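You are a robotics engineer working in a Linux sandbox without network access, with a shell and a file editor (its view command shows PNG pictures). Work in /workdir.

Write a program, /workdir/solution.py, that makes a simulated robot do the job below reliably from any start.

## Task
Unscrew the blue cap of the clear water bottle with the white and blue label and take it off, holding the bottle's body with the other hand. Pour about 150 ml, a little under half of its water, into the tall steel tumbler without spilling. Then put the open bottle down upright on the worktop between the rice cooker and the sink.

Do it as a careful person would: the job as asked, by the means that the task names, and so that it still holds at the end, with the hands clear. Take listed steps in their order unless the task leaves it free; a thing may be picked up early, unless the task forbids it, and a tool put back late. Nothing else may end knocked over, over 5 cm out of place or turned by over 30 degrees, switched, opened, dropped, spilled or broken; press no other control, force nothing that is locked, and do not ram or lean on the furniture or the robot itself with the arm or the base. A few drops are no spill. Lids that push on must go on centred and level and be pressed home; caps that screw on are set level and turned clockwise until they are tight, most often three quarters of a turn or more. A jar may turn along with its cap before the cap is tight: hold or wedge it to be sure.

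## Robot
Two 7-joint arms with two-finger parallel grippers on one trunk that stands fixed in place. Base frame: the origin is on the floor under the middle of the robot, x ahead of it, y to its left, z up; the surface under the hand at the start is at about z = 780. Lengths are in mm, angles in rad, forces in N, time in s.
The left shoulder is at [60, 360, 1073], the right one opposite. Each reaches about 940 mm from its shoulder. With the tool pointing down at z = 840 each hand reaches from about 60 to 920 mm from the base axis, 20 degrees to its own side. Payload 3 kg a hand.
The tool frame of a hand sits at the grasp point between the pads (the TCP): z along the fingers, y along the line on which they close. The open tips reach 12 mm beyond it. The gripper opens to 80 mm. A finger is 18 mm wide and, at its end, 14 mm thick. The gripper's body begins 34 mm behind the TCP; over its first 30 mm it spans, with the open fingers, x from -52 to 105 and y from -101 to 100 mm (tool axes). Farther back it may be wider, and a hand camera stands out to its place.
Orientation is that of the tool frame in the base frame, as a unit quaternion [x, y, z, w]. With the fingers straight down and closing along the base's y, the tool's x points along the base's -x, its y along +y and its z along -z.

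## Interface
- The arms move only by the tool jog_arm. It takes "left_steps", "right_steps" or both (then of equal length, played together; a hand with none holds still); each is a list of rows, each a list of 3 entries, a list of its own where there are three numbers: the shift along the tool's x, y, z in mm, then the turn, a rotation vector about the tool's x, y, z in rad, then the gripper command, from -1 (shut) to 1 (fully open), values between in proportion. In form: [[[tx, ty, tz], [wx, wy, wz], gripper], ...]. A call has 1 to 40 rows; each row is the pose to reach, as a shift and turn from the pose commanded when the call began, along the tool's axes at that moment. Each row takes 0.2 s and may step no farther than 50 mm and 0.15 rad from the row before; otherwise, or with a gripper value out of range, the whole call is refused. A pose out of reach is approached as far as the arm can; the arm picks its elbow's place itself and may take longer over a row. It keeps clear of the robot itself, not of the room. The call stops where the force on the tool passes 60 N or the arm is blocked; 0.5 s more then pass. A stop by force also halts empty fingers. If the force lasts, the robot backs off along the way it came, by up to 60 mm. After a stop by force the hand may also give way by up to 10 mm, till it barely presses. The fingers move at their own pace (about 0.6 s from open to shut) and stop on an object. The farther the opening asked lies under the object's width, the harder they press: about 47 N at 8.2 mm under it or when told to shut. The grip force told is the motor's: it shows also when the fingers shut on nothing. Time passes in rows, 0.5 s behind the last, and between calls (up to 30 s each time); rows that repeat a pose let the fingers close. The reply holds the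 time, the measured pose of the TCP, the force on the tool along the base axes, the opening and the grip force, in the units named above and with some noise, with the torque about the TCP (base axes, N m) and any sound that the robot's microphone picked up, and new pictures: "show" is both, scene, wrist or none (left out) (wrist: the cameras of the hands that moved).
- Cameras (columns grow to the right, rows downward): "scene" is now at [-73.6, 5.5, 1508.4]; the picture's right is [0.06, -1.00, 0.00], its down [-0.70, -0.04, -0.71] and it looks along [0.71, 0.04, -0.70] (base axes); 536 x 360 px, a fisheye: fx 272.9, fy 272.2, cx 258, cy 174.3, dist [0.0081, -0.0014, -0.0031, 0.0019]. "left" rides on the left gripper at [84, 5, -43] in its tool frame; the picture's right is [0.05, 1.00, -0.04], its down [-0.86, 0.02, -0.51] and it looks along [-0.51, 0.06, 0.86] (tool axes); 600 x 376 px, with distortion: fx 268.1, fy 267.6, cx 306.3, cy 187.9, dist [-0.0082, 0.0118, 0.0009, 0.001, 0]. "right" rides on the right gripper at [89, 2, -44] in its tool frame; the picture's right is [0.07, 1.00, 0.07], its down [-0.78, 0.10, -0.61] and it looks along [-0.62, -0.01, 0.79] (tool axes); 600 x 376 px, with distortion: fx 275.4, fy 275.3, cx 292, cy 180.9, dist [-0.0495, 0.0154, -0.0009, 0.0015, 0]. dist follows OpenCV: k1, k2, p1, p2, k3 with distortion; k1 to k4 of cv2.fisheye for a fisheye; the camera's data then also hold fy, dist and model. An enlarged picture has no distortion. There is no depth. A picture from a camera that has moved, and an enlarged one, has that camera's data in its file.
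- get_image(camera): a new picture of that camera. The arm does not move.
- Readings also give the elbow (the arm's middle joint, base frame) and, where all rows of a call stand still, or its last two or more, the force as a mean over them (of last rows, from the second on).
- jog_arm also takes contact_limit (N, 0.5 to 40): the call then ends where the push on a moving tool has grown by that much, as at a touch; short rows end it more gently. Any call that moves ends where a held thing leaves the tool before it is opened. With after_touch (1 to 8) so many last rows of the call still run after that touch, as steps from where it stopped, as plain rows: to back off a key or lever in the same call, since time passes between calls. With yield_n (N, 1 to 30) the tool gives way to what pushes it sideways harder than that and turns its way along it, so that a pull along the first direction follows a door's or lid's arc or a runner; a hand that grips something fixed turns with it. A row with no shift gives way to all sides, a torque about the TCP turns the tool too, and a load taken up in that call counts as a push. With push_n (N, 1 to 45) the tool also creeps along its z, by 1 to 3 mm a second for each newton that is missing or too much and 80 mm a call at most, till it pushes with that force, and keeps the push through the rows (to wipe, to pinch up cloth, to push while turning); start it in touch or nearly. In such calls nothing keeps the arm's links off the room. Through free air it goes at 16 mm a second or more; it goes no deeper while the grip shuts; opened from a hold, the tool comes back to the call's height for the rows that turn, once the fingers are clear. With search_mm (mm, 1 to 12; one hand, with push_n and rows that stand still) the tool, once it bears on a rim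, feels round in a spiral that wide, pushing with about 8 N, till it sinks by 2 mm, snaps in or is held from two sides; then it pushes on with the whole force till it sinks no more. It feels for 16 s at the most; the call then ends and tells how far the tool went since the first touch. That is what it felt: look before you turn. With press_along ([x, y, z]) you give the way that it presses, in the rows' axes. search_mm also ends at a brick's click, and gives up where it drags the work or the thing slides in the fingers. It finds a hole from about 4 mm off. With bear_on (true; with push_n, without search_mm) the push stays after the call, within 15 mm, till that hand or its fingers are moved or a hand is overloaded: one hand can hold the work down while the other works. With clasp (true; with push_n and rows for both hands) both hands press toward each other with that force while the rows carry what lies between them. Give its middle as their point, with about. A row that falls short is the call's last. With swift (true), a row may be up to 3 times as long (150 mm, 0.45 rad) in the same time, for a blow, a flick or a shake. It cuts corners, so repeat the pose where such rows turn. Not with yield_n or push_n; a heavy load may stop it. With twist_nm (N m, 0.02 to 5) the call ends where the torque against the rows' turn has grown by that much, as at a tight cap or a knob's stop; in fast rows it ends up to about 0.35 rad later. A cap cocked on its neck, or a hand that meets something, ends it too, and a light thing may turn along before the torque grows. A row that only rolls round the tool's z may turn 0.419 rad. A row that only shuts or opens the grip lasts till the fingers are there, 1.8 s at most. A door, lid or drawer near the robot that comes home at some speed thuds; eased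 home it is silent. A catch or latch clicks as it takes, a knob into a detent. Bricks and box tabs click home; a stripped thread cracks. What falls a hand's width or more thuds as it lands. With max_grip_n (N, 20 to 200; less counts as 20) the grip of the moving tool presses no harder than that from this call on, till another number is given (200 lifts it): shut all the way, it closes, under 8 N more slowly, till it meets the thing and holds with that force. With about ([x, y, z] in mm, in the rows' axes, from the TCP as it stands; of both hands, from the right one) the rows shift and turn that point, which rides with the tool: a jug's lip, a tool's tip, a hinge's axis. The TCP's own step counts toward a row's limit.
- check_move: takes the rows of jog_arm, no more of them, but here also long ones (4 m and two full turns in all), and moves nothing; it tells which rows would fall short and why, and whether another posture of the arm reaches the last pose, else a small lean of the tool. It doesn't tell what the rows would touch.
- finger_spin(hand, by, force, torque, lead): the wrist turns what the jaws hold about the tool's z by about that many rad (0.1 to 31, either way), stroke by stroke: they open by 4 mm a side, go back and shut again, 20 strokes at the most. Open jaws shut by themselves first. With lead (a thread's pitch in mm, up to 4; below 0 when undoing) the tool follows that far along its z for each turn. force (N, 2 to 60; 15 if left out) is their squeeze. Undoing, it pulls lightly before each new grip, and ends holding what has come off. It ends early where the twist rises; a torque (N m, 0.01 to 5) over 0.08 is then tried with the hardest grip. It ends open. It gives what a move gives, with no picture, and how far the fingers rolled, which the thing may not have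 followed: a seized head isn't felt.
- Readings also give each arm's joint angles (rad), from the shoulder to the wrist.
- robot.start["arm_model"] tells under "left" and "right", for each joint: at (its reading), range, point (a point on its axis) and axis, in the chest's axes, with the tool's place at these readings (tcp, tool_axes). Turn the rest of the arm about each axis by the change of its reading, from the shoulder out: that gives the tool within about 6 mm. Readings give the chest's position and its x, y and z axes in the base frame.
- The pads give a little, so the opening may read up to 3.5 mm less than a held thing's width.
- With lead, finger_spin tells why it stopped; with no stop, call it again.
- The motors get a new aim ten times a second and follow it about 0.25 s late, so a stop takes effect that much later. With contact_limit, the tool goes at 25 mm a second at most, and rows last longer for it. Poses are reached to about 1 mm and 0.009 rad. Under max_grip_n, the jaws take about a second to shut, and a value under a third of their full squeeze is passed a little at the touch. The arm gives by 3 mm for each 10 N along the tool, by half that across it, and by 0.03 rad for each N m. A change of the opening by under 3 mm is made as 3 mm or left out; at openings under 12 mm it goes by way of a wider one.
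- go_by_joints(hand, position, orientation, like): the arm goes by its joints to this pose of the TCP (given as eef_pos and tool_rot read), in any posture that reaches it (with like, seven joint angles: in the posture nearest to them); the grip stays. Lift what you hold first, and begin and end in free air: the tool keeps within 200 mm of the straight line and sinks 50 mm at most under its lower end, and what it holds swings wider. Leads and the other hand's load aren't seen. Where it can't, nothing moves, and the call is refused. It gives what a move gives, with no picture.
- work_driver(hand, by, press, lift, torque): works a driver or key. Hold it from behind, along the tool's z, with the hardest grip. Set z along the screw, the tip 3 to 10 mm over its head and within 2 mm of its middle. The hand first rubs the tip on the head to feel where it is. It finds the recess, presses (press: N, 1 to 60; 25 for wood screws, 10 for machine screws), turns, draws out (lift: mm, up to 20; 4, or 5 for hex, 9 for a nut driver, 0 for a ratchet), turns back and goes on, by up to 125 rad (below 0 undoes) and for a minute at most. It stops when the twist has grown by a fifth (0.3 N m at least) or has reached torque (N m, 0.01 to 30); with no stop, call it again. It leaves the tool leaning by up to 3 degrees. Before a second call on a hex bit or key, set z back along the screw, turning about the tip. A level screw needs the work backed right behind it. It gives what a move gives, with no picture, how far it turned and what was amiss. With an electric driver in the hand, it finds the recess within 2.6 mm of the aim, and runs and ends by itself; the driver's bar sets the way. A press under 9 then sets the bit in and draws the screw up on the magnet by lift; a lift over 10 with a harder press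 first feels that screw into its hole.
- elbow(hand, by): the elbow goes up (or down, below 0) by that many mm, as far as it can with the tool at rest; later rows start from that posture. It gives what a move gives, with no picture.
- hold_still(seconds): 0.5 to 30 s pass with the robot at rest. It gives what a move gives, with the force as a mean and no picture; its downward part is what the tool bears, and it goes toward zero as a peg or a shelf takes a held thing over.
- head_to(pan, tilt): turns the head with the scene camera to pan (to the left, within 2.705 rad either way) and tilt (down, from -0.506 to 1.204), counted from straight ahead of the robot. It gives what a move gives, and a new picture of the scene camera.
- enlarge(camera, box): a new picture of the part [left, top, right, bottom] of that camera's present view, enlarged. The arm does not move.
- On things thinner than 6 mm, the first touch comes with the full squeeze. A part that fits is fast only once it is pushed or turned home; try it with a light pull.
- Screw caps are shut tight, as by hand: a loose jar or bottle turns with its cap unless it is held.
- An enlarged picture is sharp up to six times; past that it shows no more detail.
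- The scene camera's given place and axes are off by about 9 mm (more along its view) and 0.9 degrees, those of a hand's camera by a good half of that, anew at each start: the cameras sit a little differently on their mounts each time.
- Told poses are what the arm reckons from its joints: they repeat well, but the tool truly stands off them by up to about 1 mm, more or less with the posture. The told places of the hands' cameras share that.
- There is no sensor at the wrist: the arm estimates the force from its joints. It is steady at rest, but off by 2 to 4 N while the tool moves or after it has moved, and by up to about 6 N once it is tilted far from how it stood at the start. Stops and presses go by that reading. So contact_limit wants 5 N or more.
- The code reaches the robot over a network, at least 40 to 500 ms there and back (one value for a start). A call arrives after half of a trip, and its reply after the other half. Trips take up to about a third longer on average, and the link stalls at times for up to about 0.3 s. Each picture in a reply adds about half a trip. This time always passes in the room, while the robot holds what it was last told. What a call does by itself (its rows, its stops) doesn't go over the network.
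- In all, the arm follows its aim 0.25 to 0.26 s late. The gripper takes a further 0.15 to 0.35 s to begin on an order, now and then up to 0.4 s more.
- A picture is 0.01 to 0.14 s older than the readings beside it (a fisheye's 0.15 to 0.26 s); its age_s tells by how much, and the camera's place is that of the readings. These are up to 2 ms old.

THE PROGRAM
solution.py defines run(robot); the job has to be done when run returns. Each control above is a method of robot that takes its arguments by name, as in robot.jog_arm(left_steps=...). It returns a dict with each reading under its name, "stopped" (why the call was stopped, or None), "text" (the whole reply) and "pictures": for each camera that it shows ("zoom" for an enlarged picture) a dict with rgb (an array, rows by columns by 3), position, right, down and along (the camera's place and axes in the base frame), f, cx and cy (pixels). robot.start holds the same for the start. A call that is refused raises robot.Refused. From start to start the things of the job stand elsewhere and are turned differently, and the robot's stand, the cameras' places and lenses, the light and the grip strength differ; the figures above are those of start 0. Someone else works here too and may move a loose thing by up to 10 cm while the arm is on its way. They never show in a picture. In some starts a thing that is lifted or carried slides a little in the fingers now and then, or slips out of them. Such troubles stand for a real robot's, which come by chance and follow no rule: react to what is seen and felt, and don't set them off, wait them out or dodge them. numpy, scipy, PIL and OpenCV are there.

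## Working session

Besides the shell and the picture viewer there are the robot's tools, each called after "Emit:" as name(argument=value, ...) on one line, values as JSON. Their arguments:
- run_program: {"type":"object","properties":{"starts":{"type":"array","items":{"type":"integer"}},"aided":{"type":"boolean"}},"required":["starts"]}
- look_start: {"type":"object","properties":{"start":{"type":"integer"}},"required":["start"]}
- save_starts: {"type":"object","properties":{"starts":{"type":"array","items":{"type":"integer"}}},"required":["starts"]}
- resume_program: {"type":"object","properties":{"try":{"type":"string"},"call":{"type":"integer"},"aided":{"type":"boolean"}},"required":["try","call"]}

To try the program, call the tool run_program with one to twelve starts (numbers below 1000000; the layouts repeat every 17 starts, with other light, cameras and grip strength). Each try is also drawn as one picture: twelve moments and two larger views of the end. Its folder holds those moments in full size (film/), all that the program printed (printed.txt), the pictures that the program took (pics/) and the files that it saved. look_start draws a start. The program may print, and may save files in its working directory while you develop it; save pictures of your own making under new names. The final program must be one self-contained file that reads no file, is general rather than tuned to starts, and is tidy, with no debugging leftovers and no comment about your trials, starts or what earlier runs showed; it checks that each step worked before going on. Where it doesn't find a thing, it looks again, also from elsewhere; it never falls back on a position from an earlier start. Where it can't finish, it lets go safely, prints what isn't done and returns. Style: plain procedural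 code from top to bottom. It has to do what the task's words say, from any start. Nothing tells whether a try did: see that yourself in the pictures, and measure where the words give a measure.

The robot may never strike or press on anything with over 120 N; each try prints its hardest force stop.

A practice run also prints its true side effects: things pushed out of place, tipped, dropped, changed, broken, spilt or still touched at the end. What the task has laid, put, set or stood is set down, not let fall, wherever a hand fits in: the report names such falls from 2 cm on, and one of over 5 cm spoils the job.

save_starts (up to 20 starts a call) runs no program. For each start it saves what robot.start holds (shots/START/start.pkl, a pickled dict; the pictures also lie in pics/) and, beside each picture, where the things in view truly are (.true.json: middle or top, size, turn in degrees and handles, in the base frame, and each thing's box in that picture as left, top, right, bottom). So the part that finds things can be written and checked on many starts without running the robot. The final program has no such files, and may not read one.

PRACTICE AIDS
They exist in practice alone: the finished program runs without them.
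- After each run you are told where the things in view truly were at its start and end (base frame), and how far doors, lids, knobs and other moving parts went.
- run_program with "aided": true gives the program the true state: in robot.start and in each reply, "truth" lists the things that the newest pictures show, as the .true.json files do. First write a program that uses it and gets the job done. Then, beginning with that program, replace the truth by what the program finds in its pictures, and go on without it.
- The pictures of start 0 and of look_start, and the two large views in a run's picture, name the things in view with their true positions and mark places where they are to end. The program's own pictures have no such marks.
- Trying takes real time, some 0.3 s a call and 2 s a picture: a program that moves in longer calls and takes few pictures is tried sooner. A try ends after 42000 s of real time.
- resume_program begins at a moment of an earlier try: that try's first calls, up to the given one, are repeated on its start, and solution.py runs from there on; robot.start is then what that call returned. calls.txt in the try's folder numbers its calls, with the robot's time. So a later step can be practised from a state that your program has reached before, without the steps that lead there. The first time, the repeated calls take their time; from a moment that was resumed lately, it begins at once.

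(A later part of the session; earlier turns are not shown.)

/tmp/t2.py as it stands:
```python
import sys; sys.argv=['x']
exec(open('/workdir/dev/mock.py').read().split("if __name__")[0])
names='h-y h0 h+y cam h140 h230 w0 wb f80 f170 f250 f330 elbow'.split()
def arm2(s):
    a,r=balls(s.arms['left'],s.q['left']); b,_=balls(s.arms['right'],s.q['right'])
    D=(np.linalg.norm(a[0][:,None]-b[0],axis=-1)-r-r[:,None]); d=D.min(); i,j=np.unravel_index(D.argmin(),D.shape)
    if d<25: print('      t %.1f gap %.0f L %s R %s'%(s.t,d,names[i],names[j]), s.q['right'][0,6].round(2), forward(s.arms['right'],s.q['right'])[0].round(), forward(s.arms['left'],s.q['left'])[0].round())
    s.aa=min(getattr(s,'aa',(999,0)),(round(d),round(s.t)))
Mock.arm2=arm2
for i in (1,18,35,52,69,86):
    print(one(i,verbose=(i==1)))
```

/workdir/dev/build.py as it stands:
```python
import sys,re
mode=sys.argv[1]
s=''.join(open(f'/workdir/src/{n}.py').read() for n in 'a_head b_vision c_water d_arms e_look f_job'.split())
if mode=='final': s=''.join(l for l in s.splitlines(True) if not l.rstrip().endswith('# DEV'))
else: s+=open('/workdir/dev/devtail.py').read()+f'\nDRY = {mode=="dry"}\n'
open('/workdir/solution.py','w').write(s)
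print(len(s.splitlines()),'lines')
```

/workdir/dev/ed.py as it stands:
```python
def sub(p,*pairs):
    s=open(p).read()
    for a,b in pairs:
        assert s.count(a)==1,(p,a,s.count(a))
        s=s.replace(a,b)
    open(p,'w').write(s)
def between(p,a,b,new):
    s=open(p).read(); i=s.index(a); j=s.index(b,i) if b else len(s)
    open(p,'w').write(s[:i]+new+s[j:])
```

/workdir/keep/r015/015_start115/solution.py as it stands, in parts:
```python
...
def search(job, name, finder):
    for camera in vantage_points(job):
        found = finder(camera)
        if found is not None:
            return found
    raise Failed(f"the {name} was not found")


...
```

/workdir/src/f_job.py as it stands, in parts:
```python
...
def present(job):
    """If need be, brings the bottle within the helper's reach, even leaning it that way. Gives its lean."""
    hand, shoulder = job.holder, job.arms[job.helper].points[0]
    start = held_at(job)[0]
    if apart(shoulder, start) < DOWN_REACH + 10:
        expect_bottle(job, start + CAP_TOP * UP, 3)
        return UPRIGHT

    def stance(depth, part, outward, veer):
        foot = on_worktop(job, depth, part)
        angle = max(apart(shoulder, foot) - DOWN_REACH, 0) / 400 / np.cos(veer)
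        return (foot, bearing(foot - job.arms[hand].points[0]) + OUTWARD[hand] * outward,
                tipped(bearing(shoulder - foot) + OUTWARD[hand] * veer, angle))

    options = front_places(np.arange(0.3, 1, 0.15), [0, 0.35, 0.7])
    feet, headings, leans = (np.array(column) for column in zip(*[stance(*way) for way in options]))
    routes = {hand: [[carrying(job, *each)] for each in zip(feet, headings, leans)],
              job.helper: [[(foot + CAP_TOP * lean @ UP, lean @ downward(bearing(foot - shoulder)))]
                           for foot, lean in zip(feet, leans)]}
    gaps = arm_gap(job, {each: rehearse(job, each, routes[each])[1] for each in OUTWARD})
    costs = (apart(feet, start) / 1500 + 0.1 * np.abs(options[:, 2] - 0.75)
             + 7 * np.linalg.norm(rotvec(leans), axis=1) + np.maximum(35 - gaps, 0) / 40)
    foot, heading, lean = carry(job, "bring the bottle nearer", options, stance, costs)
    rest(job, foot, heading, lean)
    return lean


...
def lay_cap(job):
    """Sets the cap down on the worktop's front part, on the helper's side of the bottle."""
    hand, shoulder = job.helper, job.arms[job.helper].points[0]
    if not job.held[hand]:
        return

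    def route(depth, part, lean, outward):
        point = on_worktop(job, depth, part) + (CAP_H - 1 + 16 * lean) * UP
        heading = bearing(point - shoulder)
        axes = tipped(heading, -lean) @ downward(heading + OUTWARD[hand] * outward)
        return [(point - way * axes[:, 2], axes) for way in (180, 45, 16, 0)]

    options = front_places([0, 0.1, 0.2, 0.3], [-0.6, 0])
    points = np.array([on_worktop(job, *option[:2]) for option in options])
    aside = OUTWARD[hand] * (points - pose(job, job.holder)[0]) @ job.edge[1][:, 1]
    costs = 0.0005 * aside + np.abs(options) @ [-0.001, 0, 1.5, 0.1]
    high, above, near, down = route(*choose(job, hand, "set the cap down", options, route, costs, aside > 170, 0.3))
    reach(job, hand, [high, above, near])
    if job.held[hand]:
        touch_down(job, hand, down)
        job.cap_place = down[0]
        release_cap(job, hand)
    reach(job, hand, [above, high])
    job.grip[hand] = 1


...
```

```bash
cd /workdir && python3 - <<'E'
import sys; sys.path.insert(0,'dev')
from ed import *
sub('src/f_job.py',('[0, 0.35, 0.7])','[0, 0.45, 0.9])'),('aside > 170, 0.3))','aside > 170, 0.2))'))
E
python3 /tmp/t2.py | grep -v "gauge\|tilts"; python3 dev/mock.py | cut -c1-330
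```

```text
   between [array([465., 328., 774.]), array([-73., 886., 774.])]
   choose watch [  0.4 110. ] ease 0.50 best 0.50
   swing_in [1.05 0.5 ] 0.5 0.5 [ 0.56  0.59 -0.33  2.37 -1.55  1.39 -0.21]
   choose grip the bottle [0.] ease 0.50 best 0.50
   held [-80.    0.    2.5] squint [ 0.  0. -0.] level 130.0 ml 361
   choose bring the bottle nearer [60.   -0.21  0.45  0.9 ] ease 0.46 best 0.50
      t 50.0 gap 25 L f250 R f80 0.7 [[630. 198. 984.]] [[622. 232. 847.]]
      t 50.0 gap 25 L f250 R f80 -3.5 [[630. 198. 984.]] [[622. 232. 847.]]
      t 50.0 gap 25 L f250 R f80 -3.1 [[630. 198. 984.]] [[622. 232. 847.]]
      t 50.0 gap 25 L f250 R f80 -2.7 [[630. 198. 984.]] [[622. 232. 847.]]
      t 50.0 gap 25 L f250 R f80 -2.3 [[630. 198. 984.]] [[622. 232. 847.]]
      t 50.0 gap 25 L f250 R f80 -1.9 [[630. 198. 984.]] [[622. 232. 847.]]
      t 50.0 gap 25 L f250 R f80 -1.5 [[630. 198. 984.]] [[622. 232. 847.]]
      t 50.0 gap 25 L f250 R f80 -1.1 [[630. 198. 984.]] [[622. 232. 847.]]
      t 50.0 gap 25 L f250 R f80 -0.7 [[630. 198. 984.]] [[622. 232. 847.]]
      t 50.0 gap 25 L f250 R f80 -0.3 [[630. 198. 984.]] [[622. 232. 847.]]
      t 50.0 gap 25 L f250 R f80 0.1 [[630. 198. 984.]] [[622. 232. 847.]]
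      t 50.0 gap 25 L f250 R f80 0.5 [[630. 198. 984.]] [[622. 232. 847.]]
      t 50.0 gap 25 L f250 R f80 0.9 [[630. 198. 984.]] [[622. 232. 847.]]
      t 50.0 gap 25 L f250 R f80 1.3 [[630. 198. 984.]] [[622. 232. 847.]]
      t 50.0 gap 25 L f250 R f80 1.7 [[630. 198. 984.]] [[622. 232. 847.]]
   choose set the cap down [150.     0.69   0.     0.  ] ease -1.00 best -1.00
   choose stand the bottle down [190.    0.5   1.2] ease 0.43 best 0.45
   choose set the cap down [60.   -0.21  0.2   0.  ] ease 0.31 best 0.36
   cling 154 0.4090909090909091
   choose watch [  0.4 110. ] ease 0.50 best 0.50
   choose pour [1.05 1.25] ease 0.42 best 0.50
   choose stand the bottle down [190.    0.5   1.2] ease 0.50 best 0.50
Done: poured about 156 ml.
1 B[ -46. -310.] U[ 255. -116.] left t=152 cpu 2.3 aa (25, 50) room 0.25 pot 145 cook 400 tap 211 watch:0.50 swing:0.50[1.05, 0.5] grip:0.50 bring:0.46[60.0, -0.21, 0.45, 0.9] set:-1.00[150.0, 0.69, 0.0, 0.0] stand:0.43[190.0, 0.5, 1.2] set:0.31[60.0, -0.21, 0.2, 0.0] watch:0.50 pour:0.42[1.05, 1.25] stand:0.50[190.0, 0.5, 1.2] 
18 B[ -46. -310.] U[ 255. -116.] left t=152 cpu 2.2 aa (22, 50) room 0.25 pot 145 cook 400 tap 210 watch:0.50 swing:0.50[1.05, 0.5] grip:0.50 bring:0.46[60.0, -0.21, 0.45, 0.9] set:-1.00[150.0, 0.69, 0.0, 0.0] stand:0.43[190.0, 0.5, 1.2] set:0.30[60.0, -0.21, 0.2, 0.0] watch:0.50 pour:0.42[1.05, 1.25] stand:0.50[190.0, 0.5, 1.2] 
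35 B[ -46. -310.] U[ 255. -116.] left t=152 cpu 2.1 aa (22, 50) room 0.25 pot 145 cook 400 tap 210 watch:0.50 swing:0.50[1.05, 0.5] grip:0.50 bring:0.46[60.0, -0.21, 0.45, 0.9] set:-1.00[150.0, 0.69, 0.0, 0.0] stand:0.43[190.0, 0.5, 1.2] set:0.30[60.0, -0.21, 0.2, 0.0] watch:0.50 pour:0.42[1.05, 1.25] stand:0.50[190.0, 0.5, 1.2] 
52 B[ -46. -310.] U[ 255. -116.] left t=152 cpu 2.1 aa (25, 50) room 0.25 pot 145 cook 400 tap 211 watch:0.50 swing:0.50[1.05, 0.5] grip:0.50 bring:0.46[60.0, -0.21, 0.45, 0.9] set:-1.00[150.0, 0.69, 0.0, 0.0] stand:0.43[190.0, 0.5, 1.2] set:0.32[60.0, -0.21, 0.2, 0.0] watch:0.50 pour:0.42[1.05, 1.25] stand:0.50[190.0, 0.5, 1.2] 
69 B[ -46. -310.] U[ 255. -116.] left t=152 cpu 2.1 aa (25, 50) room 0.25 pot 145 cook 400 tap 211 watch:0.50 swing:0.50[1.05, 0.5] grip:0.50 bring:0.46[60.0, -0.21, 0.45, 0.9] set:-1.00[150.0, 0.69, 0.0, 0.0] stand:0.43[190.0, 0.5, 1.2] set:0.30[60.0, -0.21, 0.2, 0.0] watch:0.50 pour:0.42[1.05, 1.25] stand:0.50[190.0, 0.5, 1.2] 
86 B[ -46. -310.] U[ 255. -116.] left t=152 cpu 2.1 aa (25, 50) room 0.25 pot 145 cook 400 tap 211 watch:0.50 swing:0.50[1.05, 0.5] grip:0.50 bring:0.46[60.0, -0.21, 0.45, 0.9] set:-1.00[150.0, 0.69, 0.0, 0.0] stand:0.43[190.0, 0.5, 1.2] set:0.31[60.0, -0.21, 0.2, 0.0] watch:0.50 pour:0.42[1.05, 1.25] stand:0.50[190.0, 0.5, 1.2] 
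0 B[  -3. -277.] U[ 123. -178.] right t=134 cpu 1.6 aa (53, 48) room 0.27 pot 163 cook 189 tap 229 watch:0.50 swing:0.50[0.75, 0.5] grip:0.50 bring:0.50[105.0, 0.09, 0.75, 0.0] set:0.50[150.0, 0.45, 0.0, 0.0] watch:0.50 pour:0.42[0.75, 1.25] stand:0.50[150.0, 0.3, 0.6] 
1 B[ -46. -310.] U[ 255. -116.] left t=152 cpu 2.2 aa (25, 50) room 0.25 pot 145 cook 400 tap 211 watch:0.50 swing:0.50[1.05, 0.5] grip:0.50 bring:0.46[60.0, -0.21, 0.45, 0.9] set:-1.00[150.0, 0.69, 0.0, 0.0] stand:0.43[190.0, 0.5, 1.2] set:0.31[60.0, -0.21, 0.2, 0.0] watch:0.50 pour:0.42[1.05, 1.25] stand:0.50[190.0, 0.5, 1.2] 
2 B[ -23. -284.] U[ 91. -65.] right t=136 cpu 1.6 aa (52, 48) room 0.27 pot 233 cook 289 tap 199 watch:0.50 swing:0.50[0.75, 0.5] grip:0.50 bring:0.50[60.0, 0.21, 0.75, 0.0] set:0.47[60.0, 0.51, 0.1, 0.0] watch:0.50 pour:0.42[0.75, 1.25] stand:0.44[150.0, 0.5, 0.3] 
3 B[ -41. -321.] U[  92. -167.] left t=135 cpu 1.2 aa (43, 37) room 0.25 pot 254 cook 324 tap 159 watch:0.50 swing:0.50[0.75, 0.5] grip:0.50 set:-1.00[150.0, 0.69, 0.0, 0.0] stand:0.50[115.0, 0.5, 0.6] set:0.50[150.0, 0.09, 0.0, 0.0] watch:0.50 pour:0.42[0.75, 1.25] stand:0.50[150.0, 0.5, 0.6] 
4 B[ -47. -315.] U[ 142. -224.] left t=136 cpu 1.2 aa (43, 37) room 0.25 pot 250 cook 338 tap 117 watch:0.50 swing:0.50[0.75, 0.5] grip:0.50 set:-1.00[150.0, 0.69, 0.0, 0.0] stand:0.50[150.0, 0.5, 0.6] set:0.50[60.0, -0.03, 0.0, 0.0] watch:0.50 pour:0.42[0.75, 1.25] stand:0.50[150.0, 0.5, 0.6] 
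5 B[ -29. -270.] U[ 183. -113.] left t=134 cpu 1.2 aa (43, 37) room 0.25 pot 198 cook 335 tap 90 watch:0.50 swing:0.50[0.75, 0.5] grip:0.50 set:-1.00[150.0, 0.69, 0.0, 0.0] stand:0.50[150.0, 0.5, 0.6] set:0.50[150.0, 0.03, 0.0, 0.0] watch:0.50 pour:0.42[0.75, 1.25] stand:0.50[150.0, 0.5, 0.6] 
6 B[ -48. -291.] U[ 225. -130.] left t=134 cpu 1.2 aa (43, 37) room 0.25 pot 177 cook 333 tap 130 watch:0.50 swing:0.50[0.75, 0.5] grip:0.50 set:-1.00[150.0, 0.69, 0.0, 0.0] stand:0.50[150.0, 0.5, 0.6] set:0.50[150.0, 0.03, 0.0, 0.0] watch:0.50 pour:0.42[0.75, 1.25] stand:0.50[150.0, 0.5, 0.6] 
7 B[ -10. -290.] U[209. -91.] left t=134 cpu 1.2 aa (43, 37) room 0.25 pot 167 cook 333 tap 105 watch:0.50 swing:0.50[0.75, 0.5] grip:0.50 set:-1.00[150.0, 0.69, 0.0, 0.0] stand:0.50[150.0, 0.5, 0.6] set:0.50[150.0, 0.03, 0.0, 0.0] watch:0.50 pour:0.42[0.75, 1.25] stand:0.50[150.0, 0.5, 0.6] 
8 B[ -28. -301.] U[  98. -126.] left t=135 cpu 1.2 aa (43, 37) room 0.25 pot 250 cook 327 tap 135 watch:0.50 swing:0.50[0.75, 0.5] grip:0.50 set:-1.00[150.0, 0.69, 0.0, 0.0] stand:0.50[115.0, 0.5, 0.6] set:0.50[150.0, 0.03, 0.0, 0.0] watch:0.50 pour:0.42[0.75, 1.25] stand:0.47[150.0, 0.5, 0.6] 
9 B[ -25. -298.] U[ 227. -216.] left t=136 cpu 1.2 aa (43, 37) room 0.25 pot 232 cook 341 tap 100 watch:0.50 swing:0.50[0.75, 0.5] grip:0.50 set:-1.00[150.0, 0.69, 0.0, 0.0] stand:0.50[150.0, 0.5, 0.6] set:0.50[60.0, -0.03, 0.0, 0.0] watch:0.50 pour:0.42[0.75, 1.25] stand:0.50[150.0, 0.5, 0.6] 
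10 B[ -55. -282.] U[ 60. -87.] left t=135 cpu 1.2 aa (43, 37) room 0.25 pot 254 cook 326 tap 138 watch:0.50 swing:0.50[0.75, 0.5] grip:0.50 set:-0.55[60.0, -0.21, 0.0, 0.0] stand:0.50[80.0, 0.5, 0.6] set:0.50[150.0, 0.09, 0.0, 0.0] watch:0.50 pour:0.42[0.9, 1.25] stand:0.45[150.0, 0.5, 0.6] 
11 B[ -69. -277.] U[263. -63.] left t=134 cpu 1.2 aa (41, 82) room 0.25 pot 115 cook 318 tap 113 watch:0.50 swing:0.50[0.75, 0.5] grip:0.50 set:-1.00[150.0, 0.69, 0.0, 0.0] stand:0.50[150.0, 0.5, 0.6] set:0.43[150.0, 0.03, 0.0, 0.0] watch:0.50 pour:0.42[0.75, 1.25] stand:0.50[150.0, 0.5, 0.6] 
12 B[ -30. -302.] U[131. -45.] left t=135 cpu 1.2 aa (43, 37) room 0.24 pot 187 cook 304 tap 140 watch:0.50 swing:0.50[0.75, 0.5] grip:0.50 set:-1.00[150.0, 0.69, 0.0, 0.0] stand:0.50[150.0, 0.5, 0.6] set:0.49[150.0, 0.03, 0.0, 0.0] watch:0.50 pour:0.42[0.75, 1.25] stand:0.43[150.0, 0.5, 0.6] 
13 B[ -48. -308.] U[ 157. -162.] left t=134 cpu 1.2 aa (43, 36) room 0.25 pot 237 cook 333 tap 102 watch:0.50 swing:0.50[0.75, 0.5] grip:0.50 set:-1.00[150.0, 0.69, 0.0, 0.0] stand:0.50[150.0, 0.5, 0.6] set:0.50[150.0, 0.03, 0.0, 0.0] watch:0.50 pour:0.42[0.75, 1.25] stand:0.50[150.0, 0.5, 0.6] 
14 B[ -86. -284.] U[ 129. -166.] left t=135 cpu 1.2 aa (43, 37) room 0.25 pot 246 cook 325 tap 111 watch:0.50 swing:0.50[0.75, 0.5] grip:0.50 set:-0.09[60.0, -0.21, 0.0, -0.6] stand:0.50[150.0, 0.5, 0.6] set:0.50[150.0, 0.03, 0.0, 0.0] watch:0.50 pour:0.42[0.75, 1.25] stand:0.50[150.0, 0.5, 0.6] 
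15 B[  14. -287.] U[132. -62.] left t=134 cpu 1.3 aa (43, 37) room 0.25 pot 196 cook 321 tap 107 watch:0.50 swing:0.50[0.75, 0.5] grip:0.50 set:-1.00[150.0, 0.69, 0.0, 0.0] stand:0.50[150.0, 0.5, 0.6] set:0.50[150.0, 0.03, 0.0, 0.0] watch:0.50 pour:0.42[0.75, 1.25] stand:0.50[150.0, 0.5, 0.6] 
16 B[ -37. -300.] U[235. -69.] left t=133 cpu 1.3 aa (43, 36) room 0.25 pot 131 cook 310 tap 111 watch:0.50 swing:0.50[0.75, 0.5] grip:0.50 set:-1.00[150.0, 0.69, 0.0, 0.0] stand:0.50[150.0, 0.5, 0.6] set:0.50[150.0, 0.03, 0.0, 0.0] watch:0.50 pour:0.42[0.75, 1.25] stand:0.50[150.0, 0.5, 0.6] 
```

```bash
cd /workdir && nproc; for s in 1 2 3 4; do (OMP_NUM_THREADS=1 python3 dev/mock.py $s 85 > /tmp/mock$s.txt 2>&1 &) ; done; sleep 420; wc -l /tmp/mock?.txt; grep -h FAILED /tmp/mock?.txt | cut -c1-420
```

```text
2
    85 /tmp/mock1.txt
    85 /tmp/mock2.txt
    85 /tmp/mock3.txt
    85 /tmp/mock4.txt
   340 total
9 B[ -25. -298.] U[ 322. -208.] left t=248 cpu 4.5 aa (43, 37) room 0.25 pot 235 cook 341 tap 106 watch:0.50 swing:0.50[0.75, 0.5] grip:0.50 set:-1.00[150.0, 0.69, 0.0, 0.0] stand:0.50[150.0, 0.5, 0.6] set:0.50[60.0, -0.03, 0.0, 0.0] watch:0.50 pour:-0.03[0.6, 1.25] stand:0.50[150.0, 0.5, 0.6] watch:0.50 grip:0.50 watch:0.50 pour:-0.03[0.6, 1.25] stand:0.50[150.0, 0.5, 0.6] watch:0.50 grip:0.50 watch:0.50 pour:-0.03[
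7 B[ -10. -290.] U[ 304. -105.] left t=244 cpu 4.6 aa (43, 37) room 0.25 pot 254 cook 333 tap 98 watch:0.50 swing:0.50[0.75, 0.5] grip:0.50 set:-1.00[150.0, 0.69, 0.0, 0.0] stand:0.50[150.0, 0.5, 0.6] set:0.50[150.0, 0.03, 0.0, 0.0] watch:0.50 pour:-0.51[0.45, 1.0] stand:0.50[150.0, 0.5, 0.6] watch:0.50 grip:0.50 watch:0.50 pour:-0.75[0.45, 1.0] stand:0.50[150.0, 0.5, 0.6] watch:0.50 grip:0.50 watch:0.50 pour:-1.05[0
```

```bash
cd /workdir && python3 - <<'E'
import re,glob,numpy as np
rows=[]
for f in glob.glob('/tmp/mock?.txt'):
    for l in open(f):
        m=re.search(r't=(\d+) cpu \S+ aa \((-?\d+), (\d+)\) room (\S+) pot (\S+) cook (\S+) tap (\S+)',l)
        rows.append(([float(x) for x in m.groups()],l))
A=np.array([r[0] for r in rows])
print(np.percentile(A,[0,1,5,50,100],axis=0))
for k,name in ((1,'aa'),(3,'room'),(4,'pot'),(5,'cook'),(6,'tap')):
    print(name)
    for i in np.argsort(A[:,k])[:4]: print('  ',rows[i][1][:400].rstrip())
E
python3 dev/build.py wet && cp solution.py keep/sol_wet_016.py && cp -r src keep/src_016
```

```text
[[ 1.2300e+02  2.0000e+01  3.6000e+01 -4.0000e-02  6.3000e+01  1.5300e+02
   7.7000e+01]
 [ 1.2400e+02  2.5000e+01  3.6000e+01  2.3000e-01  8.7340e+01  1.6839e+02
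   8.2000e+01]
 [ 1.2400e+02  2.5000e+01  3.6000e+01  2.4000e-01  1.1500e+02  2.0450e+02
   9.0000e+01]
 [ 1.3500e+02  4.3000e+01  3.7000e+01  2.5000e-01  1.9800e+02  3.2600e+02
   1.2050e+02]
 [ 2.4800e+02  5.3000e+01  9.3000e+01  2.7000e-01  2.8700e+02  4.0400e+02
   2.2900e+02]]
aa
   11 B[ -33. -190.] U[263. -63.] left t=135 cpu 3.2 aa (20, 77) room 0.25 pot 115 cook 318 tap 122 watch:0.50 swing:0.50[0.75, 0.5] grip:0.50 bring:0.50[105.0, 0.21, 0.75, 0.0] set:0.50[60.0, -0.21, 0.0, 0.0] watch:0.50 pour:0.42[0.75, 1.25] stand:0.50[150.0, 0.5, 0.6]
   11 B[ -60. -184.] U[263. -63.] left t=124 cpu 1.9 aa (24, 66) room 0.24 pot 115 cook 318 tap 122 watch:0.50 swing:0.50[0.75, 0.5] grip:0.50 set:0.46[60.0, -0.21, 0.0, 0.0] watch:0.50 pour:0.42[0.75, 1.25] stand:0.50[150.0, 0.5, 0.6]
   1 B[ -46. -310.] U[ 186. -148.] left t=153 cpu 4.2 aa (25, 50) room 0.25 pot 145 cook 400 tap 211 watch:0.50 swing:0.50[1.05, 0.5] grip:0.50 bring:0.46[60.0, -0.21, 0.45, 0.9] set:-1.00[150.0, 0.69, 0.0, 0.0] stand:0.43[190.0, 0.5, 1.2] set:0.31[60.0, -0.21, 0.2, 0.0] watch:0.50 pour:0.42[1.2, 1.25] stand:0.50[190.0, 0.5, 1.2]
   1 B[ -46. -310.] U[ 163. -100.] left t=152 cpu 4.8 aa (25, 50) room 0.25 pot 174 cook 404 tap 211 watch:0.50 swing:0.50[1.05, 0.5] grip:0.50 bring:0.46[60.0, -0.21, 0.45, 0.9] set:-1.00[150.0, 0.69, 0.0, 0.0] stand:0.40[150.0, 0.5, 1.2] set:0.31[60.0, -0.21, 0.2, 0.0] watch:0.50 pour:0.42[1.2, 1.25] stand:0.44[150.0, 0.5, 1.2]
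room
   7 B[ -10. -290.] U[301. -83.] left t=135 cpu 2.4 aa (43, 37) room -0.04 pot 85 cook 294 tap 101 watch:0.50 swing:0.50[0.75, 0.5] grip:0.50 set:-1.00[150.0, 0.69, 0.0, 0.0] stand:0.50[150.0, 0.5, 0.6] set:0.50[150.0, 0.03, 0.0, 0.0] watch:0.50 pour:0.08[0.6, 1.25] stand:0.50[150.0, 0.5, 0.6]
   13 B[-140. -338.] U[ 157. -162.] left t=135 cpu 2.5 aa (43, 37) room 0.23 pot 237 cook 333 tap 102 watch:0.50 swing:0.50[0.75, 0.5] grip:0.50 set:-1.00[150.0, 0.69, 0.0, 0.0] stand:0.50[150.0, 0.5, 0.6] set:0.50[150.0, 0.03, 0.0, 0.0] watch:0.50 pour:0.42[0.75, 1.25] stand:0.50[150.0, 0.5, 0.6]
   9 B[ -25. -298.] U[ 308. -231.] left t=136 cpu 2.6 aa (43, 37) room 0.23 pot 185 cook 341 tap 106 watch:0.50 swing:0.50[0.75, 0.5] grip:0.50 set:-1.00[150.0, 0.69, 0.0, 0.0] stand:0.50[150.0, 0.5, 0.6] set:0.50[60.0, -0.03, 0.0, 0.0] watch:0.50 pour:0.25[0.6, 1.25] stand:0.50[150.0, 0.5, 0.6]
   10 B[-130. -328.] U[ 60. -87.] left t=136 cpu 2.6 aa (43, 37) room 0.23 pot 254 cook 326 tap 138 watch:0.50 swing:0.50[0.75, 0.5] grip:0.50 set:-1.00[150.0, 0.69, 0.0, 0.0] stand:0.50[115.0, 0.5, 0.6] set:0.50[150.0, 0.09, 0.0, 0.0] watch:0.50 pour:0.42[0.9, 1.25] stand:0.45[150.0, 0.5, 0.6]
pot
   7 B[ -10. -290.] U[291. -37.] left t=135 cpu 2.6 aa (43, 37) room 0.25 pot 63 cook 259 tap 108 watch:0.50 swing:0.50[0.75, 0.5] grip:0.50 set:-1.00[150.0, 0.69, 0.0, 0.0] stand:0.50[150.0, 0.5, 0.6] set:0.50[150.0, 0.03, 0.0, 0.0] watch:0.50 pour:0.37[0.6, 1.25] stand:0.50[150.0, 0.5, 0.6]
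   16 B[ -37. -300.] U[306. -43.] left t=134 cpu 2.3 aa (43, 36) room 0.25 pot 70 cook 292 tap 111 watch:0.50 swing:0.50[0.75, 0.5] grip:0.50 set:-1.00[150.0, 0.69, 0.0, 0.0] stand:0.50[150.0, 0.5, 0.6] set:0.50[150.0, 0.03, 0.0, 0.0] watch:0.50 pour:0.31[0.75, 1.25] stand:0.50[150.0, 0.5, 0.6]
   16 B[ -37. -300.] U[306. -94.] left t=134 cpu 2.3 aa (43, 36) room 0.25 pot 82 cook 288 tap 103 watch:0.50 swing:0.50[0.75, 0.5] grip:0.50 set:-1.00[150.0, 0.69, 0.0, 0.0] stand:0.50[150.0, 0.5, 0.6] set:0.50[150.0, 0.03, 0.0, 0.0] watch:0.50 pour:0.28[0.6, 1.25] stand:0.50[150.0, 0.5, 0.6]
   7 B[ -10. -290.] U[301. -83.] left t=135 cpu 2.4 aa (43, 37) room -0.04 pot 85 cook 294 tap 101 watch:0.50 swing:0.50[0.75, 0.5] grip:0.50 set:-1.00[150.0, 0.69, 0.0, 0.0] stand:0.50[150.0, 0.5, 0.6] set:0.50[150.0, 0.03, 0.0, 0.0] watch:0.50 pour:0.08[0.6, 1.25] stand:0.50[150.0, 0.5, 0.6]
cook
   0 B[ -46. -193.] U[ 123. -178.] right t=126 cpu 2.0 aa (42, 38) room 0.27 pot 160 cook 153 tap 229 watch:0.50 swing:0.50[0.75, 0.5] grip:0.50 set:0.50[150.0, 0.63, 0.0, 0.0] watch:0.50 pour:0.42[0.75, 1.25] stand:0.48[150.0, 0.5, 0.6]
   0 B[  -3. -277.] U[ 104. -109.] right t=134 cpu 3.5 aa (53, 48) room 0.27 pot 163 cook 159 tap 229 watch:0.50 swing:0.50[0.75, 0.5] grip:0.50 bring:0.50[105.0, 0.09, 0.75, 0.0] set:0.50[150.0, 0.45, 0.0, 0.0] watch:0.50 pour:0.42[0.75, 1.25] stand:0.50[150.0, 0.3, 0.6]
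   0 B[  -3. -277.] U[  52. -125.] right t=135 cpu 3.2 aa (53, 48) room 0.27 pot 158 cook 168 tap 229 watch:0.50 swing:0.50[0.75, 0.5] grip:0.50 bring:0.50[105.0, 0.09, 0.75, 0.0] set:0.50[150.0, 0.51, 0.0, 0.0] watch:0.50 pour:0.42[0.75, 1.25] stand:0.50[115.0, 0.4, 0.6]
   0 B[  -3. -277.] U[ 176. -134.] right t=134 cpu 3.1 aa (53, 48) room 0.27 pot 163 cook 168 tap 229 watch:0.50 swing:0.50[0.75, 0.5] grip:0.50 bring:0.50[105.0, 0.09, 0.75, 0.0] set:0.50[150.0, 0.45, 0.0, 0.0] watch:0.50 pour:0.42[0.75, 1.25] stand:0.50[150.0, 0.3, 0.6]
tap
   9 B[ -83. -322.] U[ 227. -216.] left t=136 cpu 2.5 aa (43, 37) room 0.24 pot 232 cook 341 tap 77 watch:0.50 swing:0.50[0.75, 0.5] grip:0.50 set:-1.00[150.0, 0.69, 0.0, 0.0] stand:0.50[150.0, 0.5, 0.6] set:0.50[150.0, 0.03, 0.0, -0.6] watch:0.50 pour:0.42[0.75, 1.25] stand:0.50[150.0, 0.5, 0.6]
   5 B[ -29. -270.] U[ 177. -180.] left t=135 cpu 2.5 aa (43, 37) room 0.25 pot 234 cook 335 tap 78 watch:0.50 swing:0.50[0.75, 0.5] grip:0.50 set:-1.00[150.0, 0.69, 0.0, 0.0] stand:0.50[150.0, 0.5, 0.6] set:0.50[150.0, 0.03, 0.0, 0.0] watch:0.50 pour:0.42[0.75, 1.25] stand:0.50[150.0, 0.5, 0.6]
   9 B[ -78. -254.] U[ 227. -216.] left t=136 cpu 2.7 aa (43, 37) room 0.25 pot 232 cook 341 tap 82 watch:0.50 swing:0.50[0.75, 0.5] grip:0.50 set:-0.50[60.0, -0.21, 0.0, 0.0] stand:0.50[115.0, 0.5, 0.6] set:0.50[150.0, 0.03, 0.0, 0.0] watch:0.50 pour:0.42[0.75, 1.25] stand:0.50[150.0, 0.5, 0.6]
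   9 B[ -72. -232.] U[ 227. -216.] left t=136 cpu 2.4 aa (43, 37) room 0.25 pot 232 cook 341 tap 82 watch:0.50 swing:0.50[0.75, 0.5] grip:0.50 set:-0.23[60.0, -0.21, 0.0, 0.0] stand:0.50[115.0, 0.5, 0.6] set:0.50[150.0, 0.03, 0.0, 0.0] watch:0.50 pour:0.42[0.75, 1.25] stand:0.50[150.0, 0.5, 0.6]
1210 lines
```

Emit:
run_program(starts=[103,104,115,118,120,123,124,125,126,127,128,136], aided=true)

```text
start 103: the program ran to its end; ended at 191 s after 139 calls; force stops 0; side effects: none; picture: runs/018_start103/film.png
truly, at the start (base frame, mm): water bottle middle [530.0, 468.0, 878.0], turned 75.0 degrees; steel tumbler middle [612.0, 816.0, 869.0], turned 159.0 degrees; back worktop top [348.0, 723.0, 774.0], turned -46.0 degrees; water bottle cap middle [530.0, 468.0, 978.0], turned 75.0 degrees
truly, at the end (base frame, mm): water bottle middle [346.0, 732.0, 878.0], turned 130.0 degrees; steel tumbler middle [612.0, 816.0, 869.0], turned 159.0 degrees; back worktop top [348.0, 723.0, 774.0], turned -46.0 degrees; water bottle cap middle [637.0, 225.0, 782.0], turned -108.0 degrees
truly, parts that move: rice cooker cook lever slides from 0 (shut) to 16 (open) mm: -0 at the start, -0 to -0 on the way, -0 at the end; sink cupboard right door turns from 0 (shut) to 100 (open) degrees: 0 at the start, 0 to 0 on the way, 0 at the end
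Letting go: the bottle slid in the fingers.
Done: poured about 141 ml.

start 104: the program ran to its end; ended at 192 s after 144 calls; force stops 0; side effects: none; picture: runs/018_start104/film.png
truly, at the start (base frame, mm): water bottle middle [700.0, -249.0, 890.0], turned 65.0 degrees; steel tumbler middle [925.0, -148.0, 881.0], turned -35.0 degrees; back worktop top [893.0, -40.0, 786.0], turned -128.0 degrees; water bottle cap middle [700.0, -249.0, 990.0], turned 65.0 degrees
truly, at the end (base frame, mm): water bottle middle [843.0, 15.0, 890.0], turned 96.0 degrees; steel tumbler middle [925.0, -148.0, 881.0], turned -35.0 degrees; back worktop top [893.0, -40.0, 786.0], turned -128.0 degrees; water bottle cap middle [805.0, -70.0, 794.0], turned 3.0 degrees
truly, parts that move: rice cooker cook lever slides from 0 (shut) to 16 (open) mm: -0 at the start, -0 to -0 on the way, -0 at the end
Letting go: the left hand did not get where it should (stopped in row 7 (left hand): the held thing left the tool; the commanded pose is now the measured one).
Done: poured about 150 ml.

start 115: the program ran to its end; ended at 188 s after 139 calls; force stops 0; side effects: none; picture: runs/018_start115/film.png
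truly, at the start (base frame, mm): water bottle middle [705.0, -72.0, 881.0], turned 178.0 degrees; steel tumbler middle [919.0, 59.0, 872.0], turned 28.0 degrees; back worktop top [774.0, 232.0, 777.0], turned -94.0 degrees; water bottle cap middle [705.0, -72.0, 981.0], turned 178.0 degrees
truly, at the end (base frame, mm): water bottle middle [734.0, 249.0, 881.0], turned -170.0 degrees; steel tumbler middle [919.0, 59.0, 872.0], turned 28.0 degrees; back worktop top [774.0, 232.0, 777.0], turned -94.0 degrees; water bottle cap middle [612.0, -323.0, 785.0], turned 62.0 degrees; dish cloth middle [586.0, -528.0, 772.0], its own corners [[532.0, -397.0, 731.0], [522.0, -655.0, 730.0], [673.0, -659.0, 780.0], [680.0, -399.0, 780.0]], 80% lying open
truly, parts that move: sink cupboard right door turns from 0 (shut) to 100 (open) degrees: 0 at the start, 0 to 0 on the way, 0 at the end; rice cooker cook lever slides from 0 (shut) to 16 (open) mm: -0 at the start, -0 to -0 on the way, -0 at the end
Letting go: the bottle slid in the fingers.
Done: poured about 141 ml.

start 118: the program ran to its end; ended at 135 s after 111 calls; force stops 0; side effects: none; picture: runs/018_start118/film.png
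truly, at the start (base frame, mm): water bottle middle [693.0, -85.0, 880.0], turned -155.0 degrees; steel tumbler middle [972.0, 137.0, 871.0], turned 13.0 degrees; back worktop top [740.0, 214.0, 776.0], turned -92.0 degrees; water bottle cap middle [693.0, -85.0, 979.0], turned -155.0 degrees
truly, at the end (base frame, mm): water bottle middle [701.0, 248.0, 880.0], turned -139.0 degrees; steel tumbler middle [972.0, 137.0, 871.0], turned 13.0 degrees; back worktop top [740.0, 214.0, 776.0], turned -92.0 degrees; water bottle cap middle [694.0, -84.0, 784.0], turned 77.0 degrees
truly, parts that move: rice cooker cook lever slides from 0 (shut) to 16 (open) mm: -0 at the start, -0 to -0 on the way, -0 at the end; sink cupboard left door turns from 0 (shut) to 100 (open) degrees: 0 at the start, 0 to 0 on the way, 0 at the end
Done: poured about 156 ml.

start 120: the program ran to its end; ended at 177 s after 119 calls; force stops 0; side effects: none; picture: runs/018_start120/film.png
truly, at the start (base frame, mm): water bottle middle [530.0, 468.0, 878.0], turned 75.0 degrees; steel tumbler middle [612.0, 816.0, 869.0], turned 159.0 degrees; back worktop top [348.0, 723.0, 774.0], turned -46.0 degrees; water bottle cap middle [530.0, 468.0, 978.0], turned 75.0 degrees
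truly, at the end (base frame, mm): water bottle middle [343.0, 732.0, 878.0], turned 124.0 degrees; steel tumbler middle [612.0, 816.0, 869.0], turned 159.0 degrees; back worktop top [348.0, 723.0, 774.0], turned -46.0 degrees; water bottle cap middle [642.0, 225.0, 782.0], turned -113.0 degrees
truly, parts that move: rice cooker cook lever slides from 0 (shut) to 16 (open) mm: -0 at the start, -0 to -0 on the way, -0 at the end; sink cupboard right door turns from 0 (shut) to 100 (open) degrees: 0 at the start, 0 to 0 on the way, 0 at the end
Done: poured about 148 ml.

start 123: the program ran to its end; ended at 150 s after 108 calls; force stops 0; side effects: none; picture: runs/018_start123/film.png
truly, at the start (base frame, mm): water bottle middle [692.0, 19.0, 884.0], turned 65.0 degrees; steel tumbler middle [879.0, 114.0, 875.0], turned 23.0 degrees; back worktop top [732.0, 335.0, 780.0], turned -89.0 degrees; water bottle cap middle [692.0, 19.0, 983.0], turned 65.0 degrees
truly, at the end (base frame, mm): water bottle middle [688.0, 342.0, 884.0], turned 83.0 degrees; steel tumbler middle [879.0, 114.0, 875.0], turned 23.0 degrees; back worktop top [732.0, 335.0, 780.0], turned -89.0 degrees; water bottle cap middle [696.0, 10.0, 788.0], turned -66.0 degrees; dish cloth middle [602.0, -437.0, 775.0], its own corners [[538.0, -310.0, 733.0], [547.0, -568.0, 733.0], [698.0, -561.0, 783.0], [685.0, -301.0, 783.0]], 80% lying open
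truly, parts that move: rice cooker cook lever slides from 0 (shut) to 16 (open) mm: -0 at the start, -0 to -0 on the way, -0 at the end; sink cupboard left door turns from 0 (shut) to 100 (open) degrees: 0 at the start, 0 to 0 on the way, 0 at the end
Done: poured about 138 ml.

start 124: the program ran to its end; ended at 150 s after 100 calls; force stops 0; side effects: none; picture: runs/018_start124/film.png
truly, at the start (base frame, mm): water bottle middle [693.0, -13.0, 889.0], turned 149.0 degrees; steel tumbler middle [916.0, 128.0, 880.0], turned -145.0 degrees; back worktop top [741.0, 254.0, 785.0], turned -94.0 degrees; water bottle cap middle [693.0, -13.0, 988.0], turned 149.0 degrees
truly, at the end (base frame, mm): water bottle middle [702.0, 264.0, 889.0], turned 163.0 degrees; steel tumbler middle [916.0, 128.0, 880.0], turned -145.0 degrees; back worktop top [741.0, 254.0, 785.0], turned -94.0 degrees; water bottle cap middle [564.0, -305.0, 793.0], turned -3.0 degrees
truly, parts that move: sink cupboard right door turns from 0 (shut) to 100 (open) degrees: 0 at the start, 0 to 0 on the way, 0 at the end; rice cooker cook lever slides from 0 (shut) to 16 (open) mm: -0 at the start, -0 to -0 on the way, -0 at the end
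Done: poured about 142 ml.

start 125: the program ran to its end; ended at 130 s after 108 calls; force stops 0; side effects: none; picture: runs/018_start125/film.png
truly, at the start (base frame, mm): water bottle middle [699.0, 45.0, 886.0], turned -76.0 degrees; steel tumbler middle [961.0, 225.0, 877.0], turned 34.0 degrees; back worktop top [727.0, 339.0, 782.0], turned -86.0 degrees; water bottle cap middle [699.0, 45.0, 986.0], turned -76.0 degrees
truly, at the end (base frame, mm): water bottle middle [687.0, 360.0, 886.0], turned -59.0 degrees; steel tumbler middle [961.0, 225.0, 877.0], turned 34.0 degrees; back worktop top [727.0, 339.0, 782.0], turned -86.0 degrees; water bottle cap middle [713.0, -6.0, 790.0], turned 151.0 degrees
truly, parts that move: rice cooker cook lever slides from 0 (shut) to 16 (open) mm: -0 at the start, -0 to -0 on the way, -0 at the end; sink cupboard left door turns from 0 (shut) to 100 (open) degrees: 0 at the start, 0 to 0 on the way, 0 at the end
Done: poured about 147 ml.

start 126: the program ran to its end; ended at 152 s after 107 calls; force stops 0; side effects: none; picture: runs/018_start126/film.png
truly, at the start (base frame, mm): water bottle middle [734.0, -53.0, 881.0], turned -71.0 degrees; steel tumbler middle [966.0, 131.0, 873.0], turned -31.0 degrees; back worktop top [764.0, 235.0, 778.0], turned -94.0 degrees; water bottle cap middle [734.0, -53.0, 981.0], turned -71.0 degrees
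truly, at the end (base frame, mm): water bottle middle [722.0, 264.0, 881.0], turned -48.0 degrees; steel tumbler middle [966.0, 131.0, 873.0], turned -31.0 degrees; back worktop top [764.0, 235.0, 778.0], turned -94.0 degrees; water bottle cap middle [703.0, -58.0, 785.0], turned 161.0 degrees
truly, parts that move: rice cooker cook lever slides from 0 (shut) to 16 (open) mm: -0 at the start, -0 to -0 on the way, -0 at the end; sink cupboard left door turns from 0 (shut) to 100 (open) degrees: 0 at the start, 0 to 0 on the way, 0 at the end
Done: poured about 154 ml.

start 127: the program ran to its end; ended at 201 s after 156 calls; force stops 0; side effects: none; picture: runs/018_start127/film.png
truly, at the start (base frame, mm): water bottle middle [715.0, -2.0, 876.0], turned 175.0 degrees; steel tumbler middle [829.0, 181.0, 867.0], turned -39.0 degrees; back worktop top [722.0, 300.0, 772.0], turned -86.0 degrees; water bottle cap middle [715.0, -2.0, 975.0], turned 175.0 degrees
truly, at the end (base frame, mm): water bottle middle [687.0, 329.0, 876.0], turned -169.0 degrees; steel tumbler middle [829.0, 181.0, 867.0], turned -39.0 degrees; back worktop top [722.0, 300.0, 772.0], turned -86.0 degrees; water bottle cap middle [705.0, 9.0, 780.0], turned 47.0 degrees
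truly, parts that move: rice cooker cook lever slides from 0 (shut) to 16 (open) mm: -0 at the start, -0 to -0 on the way, -0 at the end; sink cupboard left door turns from 0 (shut) to 100 (open) degrees: 0 at the start, 0 to 0 on the way, 0 at the end
Done: poured about 154 ml.

start 128: the program ran to its end; ended at 137 s after 119 calls; force stops 0; side effects: none; picture: runs/018_start128/film.png
truly, at the start (base frame, mm): water bottle middle [703.0, 20.0, 884.0], turned -8.0 degrees; steel tumbler middle [957.0, 93.0, 875.0], turned -84.0 degrees; back worktop top [738.0, 317.0, 780.0], turned -92.0 degrees; water bottle cap middle [703.0, 20.0, 984.0], turned -8.0 degrees
truly, at the end (base frame, mm): water bottle middle [704.0, 354.0, 884.0], turned 7.0 degrees; steel tumbler middle [957.0, 93.0, 875.0], turned -84.0 degrees; back worktop top [738.0, 317.0, 780.0], turned -92.0 degrees; water bottle cap middle [683.0, -16.0, 788.0], turned -150.0 degrees; dish cloth middle [580.0, -449.0, 775.0], its own corners [[520.0, -320.0, 734.0], [521.0, -579.0, 733.0], [672.0, -577.0, 783.0], [668.0, -316.0, 783.0]], 80% lying open
truly, parts that move: rice cooker cook lever slides from 0 (shut) to 16 (open) mm: -0 at the start, -0 to -0 on the way, -0 at the end; sink cupboard left door turns from 0 (shut) to 100 (open) degrees: 0 at the start, 0 to 0 on the way, 0 at the end
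Done: poured about 149 ml.

start 136: the program ran to its end; ended at 153 s after 109 calls; force stops 0; side effects: none; picture: runs/018_start136/film.png
truly, at the start (base frame, mm): water bottle middle [740.0, -110.0, 884.0], turned -170.0 degrees; steel tumbler middle [877.0, -27.0, 875.0], turned 21.0 degrees; back worktop top [777.0, 165.0, 780.0], turned -97.0 degrees; water bottle cap middle [740.0, -110.0, 984.0], turned -170.0 degrees
truly, at the end (base frame, mm): water bottle middle [721.0, 41.0, 884.0], turned -148.0 degrees; steel tumbler middle [877.0, -27.0, 875.0], turned 21.0 degrees; back worktop top [777.0, 165.0, 780.0], turned -97.0 degrees; water bottle cap middle [736.0, 159.0, 788.0], turned 163.0 degrees; rice cooker lid middle [863.0, 709.0, 999.0], turned to -0.0 degrees (shut 0.0, open 95.0)
truly, parts that move: rice cooker cook lever slides from 0 (shut) to 16 (open) mm: -0 at the start, -0 to -0 on the way, -0 at the end; corner cupboard door turns from 0 (shut) to 100 (open) degrees: 0 at the start, 0 to 0 on the way, 0 at the end; rice cooker lid turns from 0 (shut) to 95 (open) degrees: -0 at the start, -0 to -0 on the way, -0 at the end
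Done: poured about 148 ml.
```

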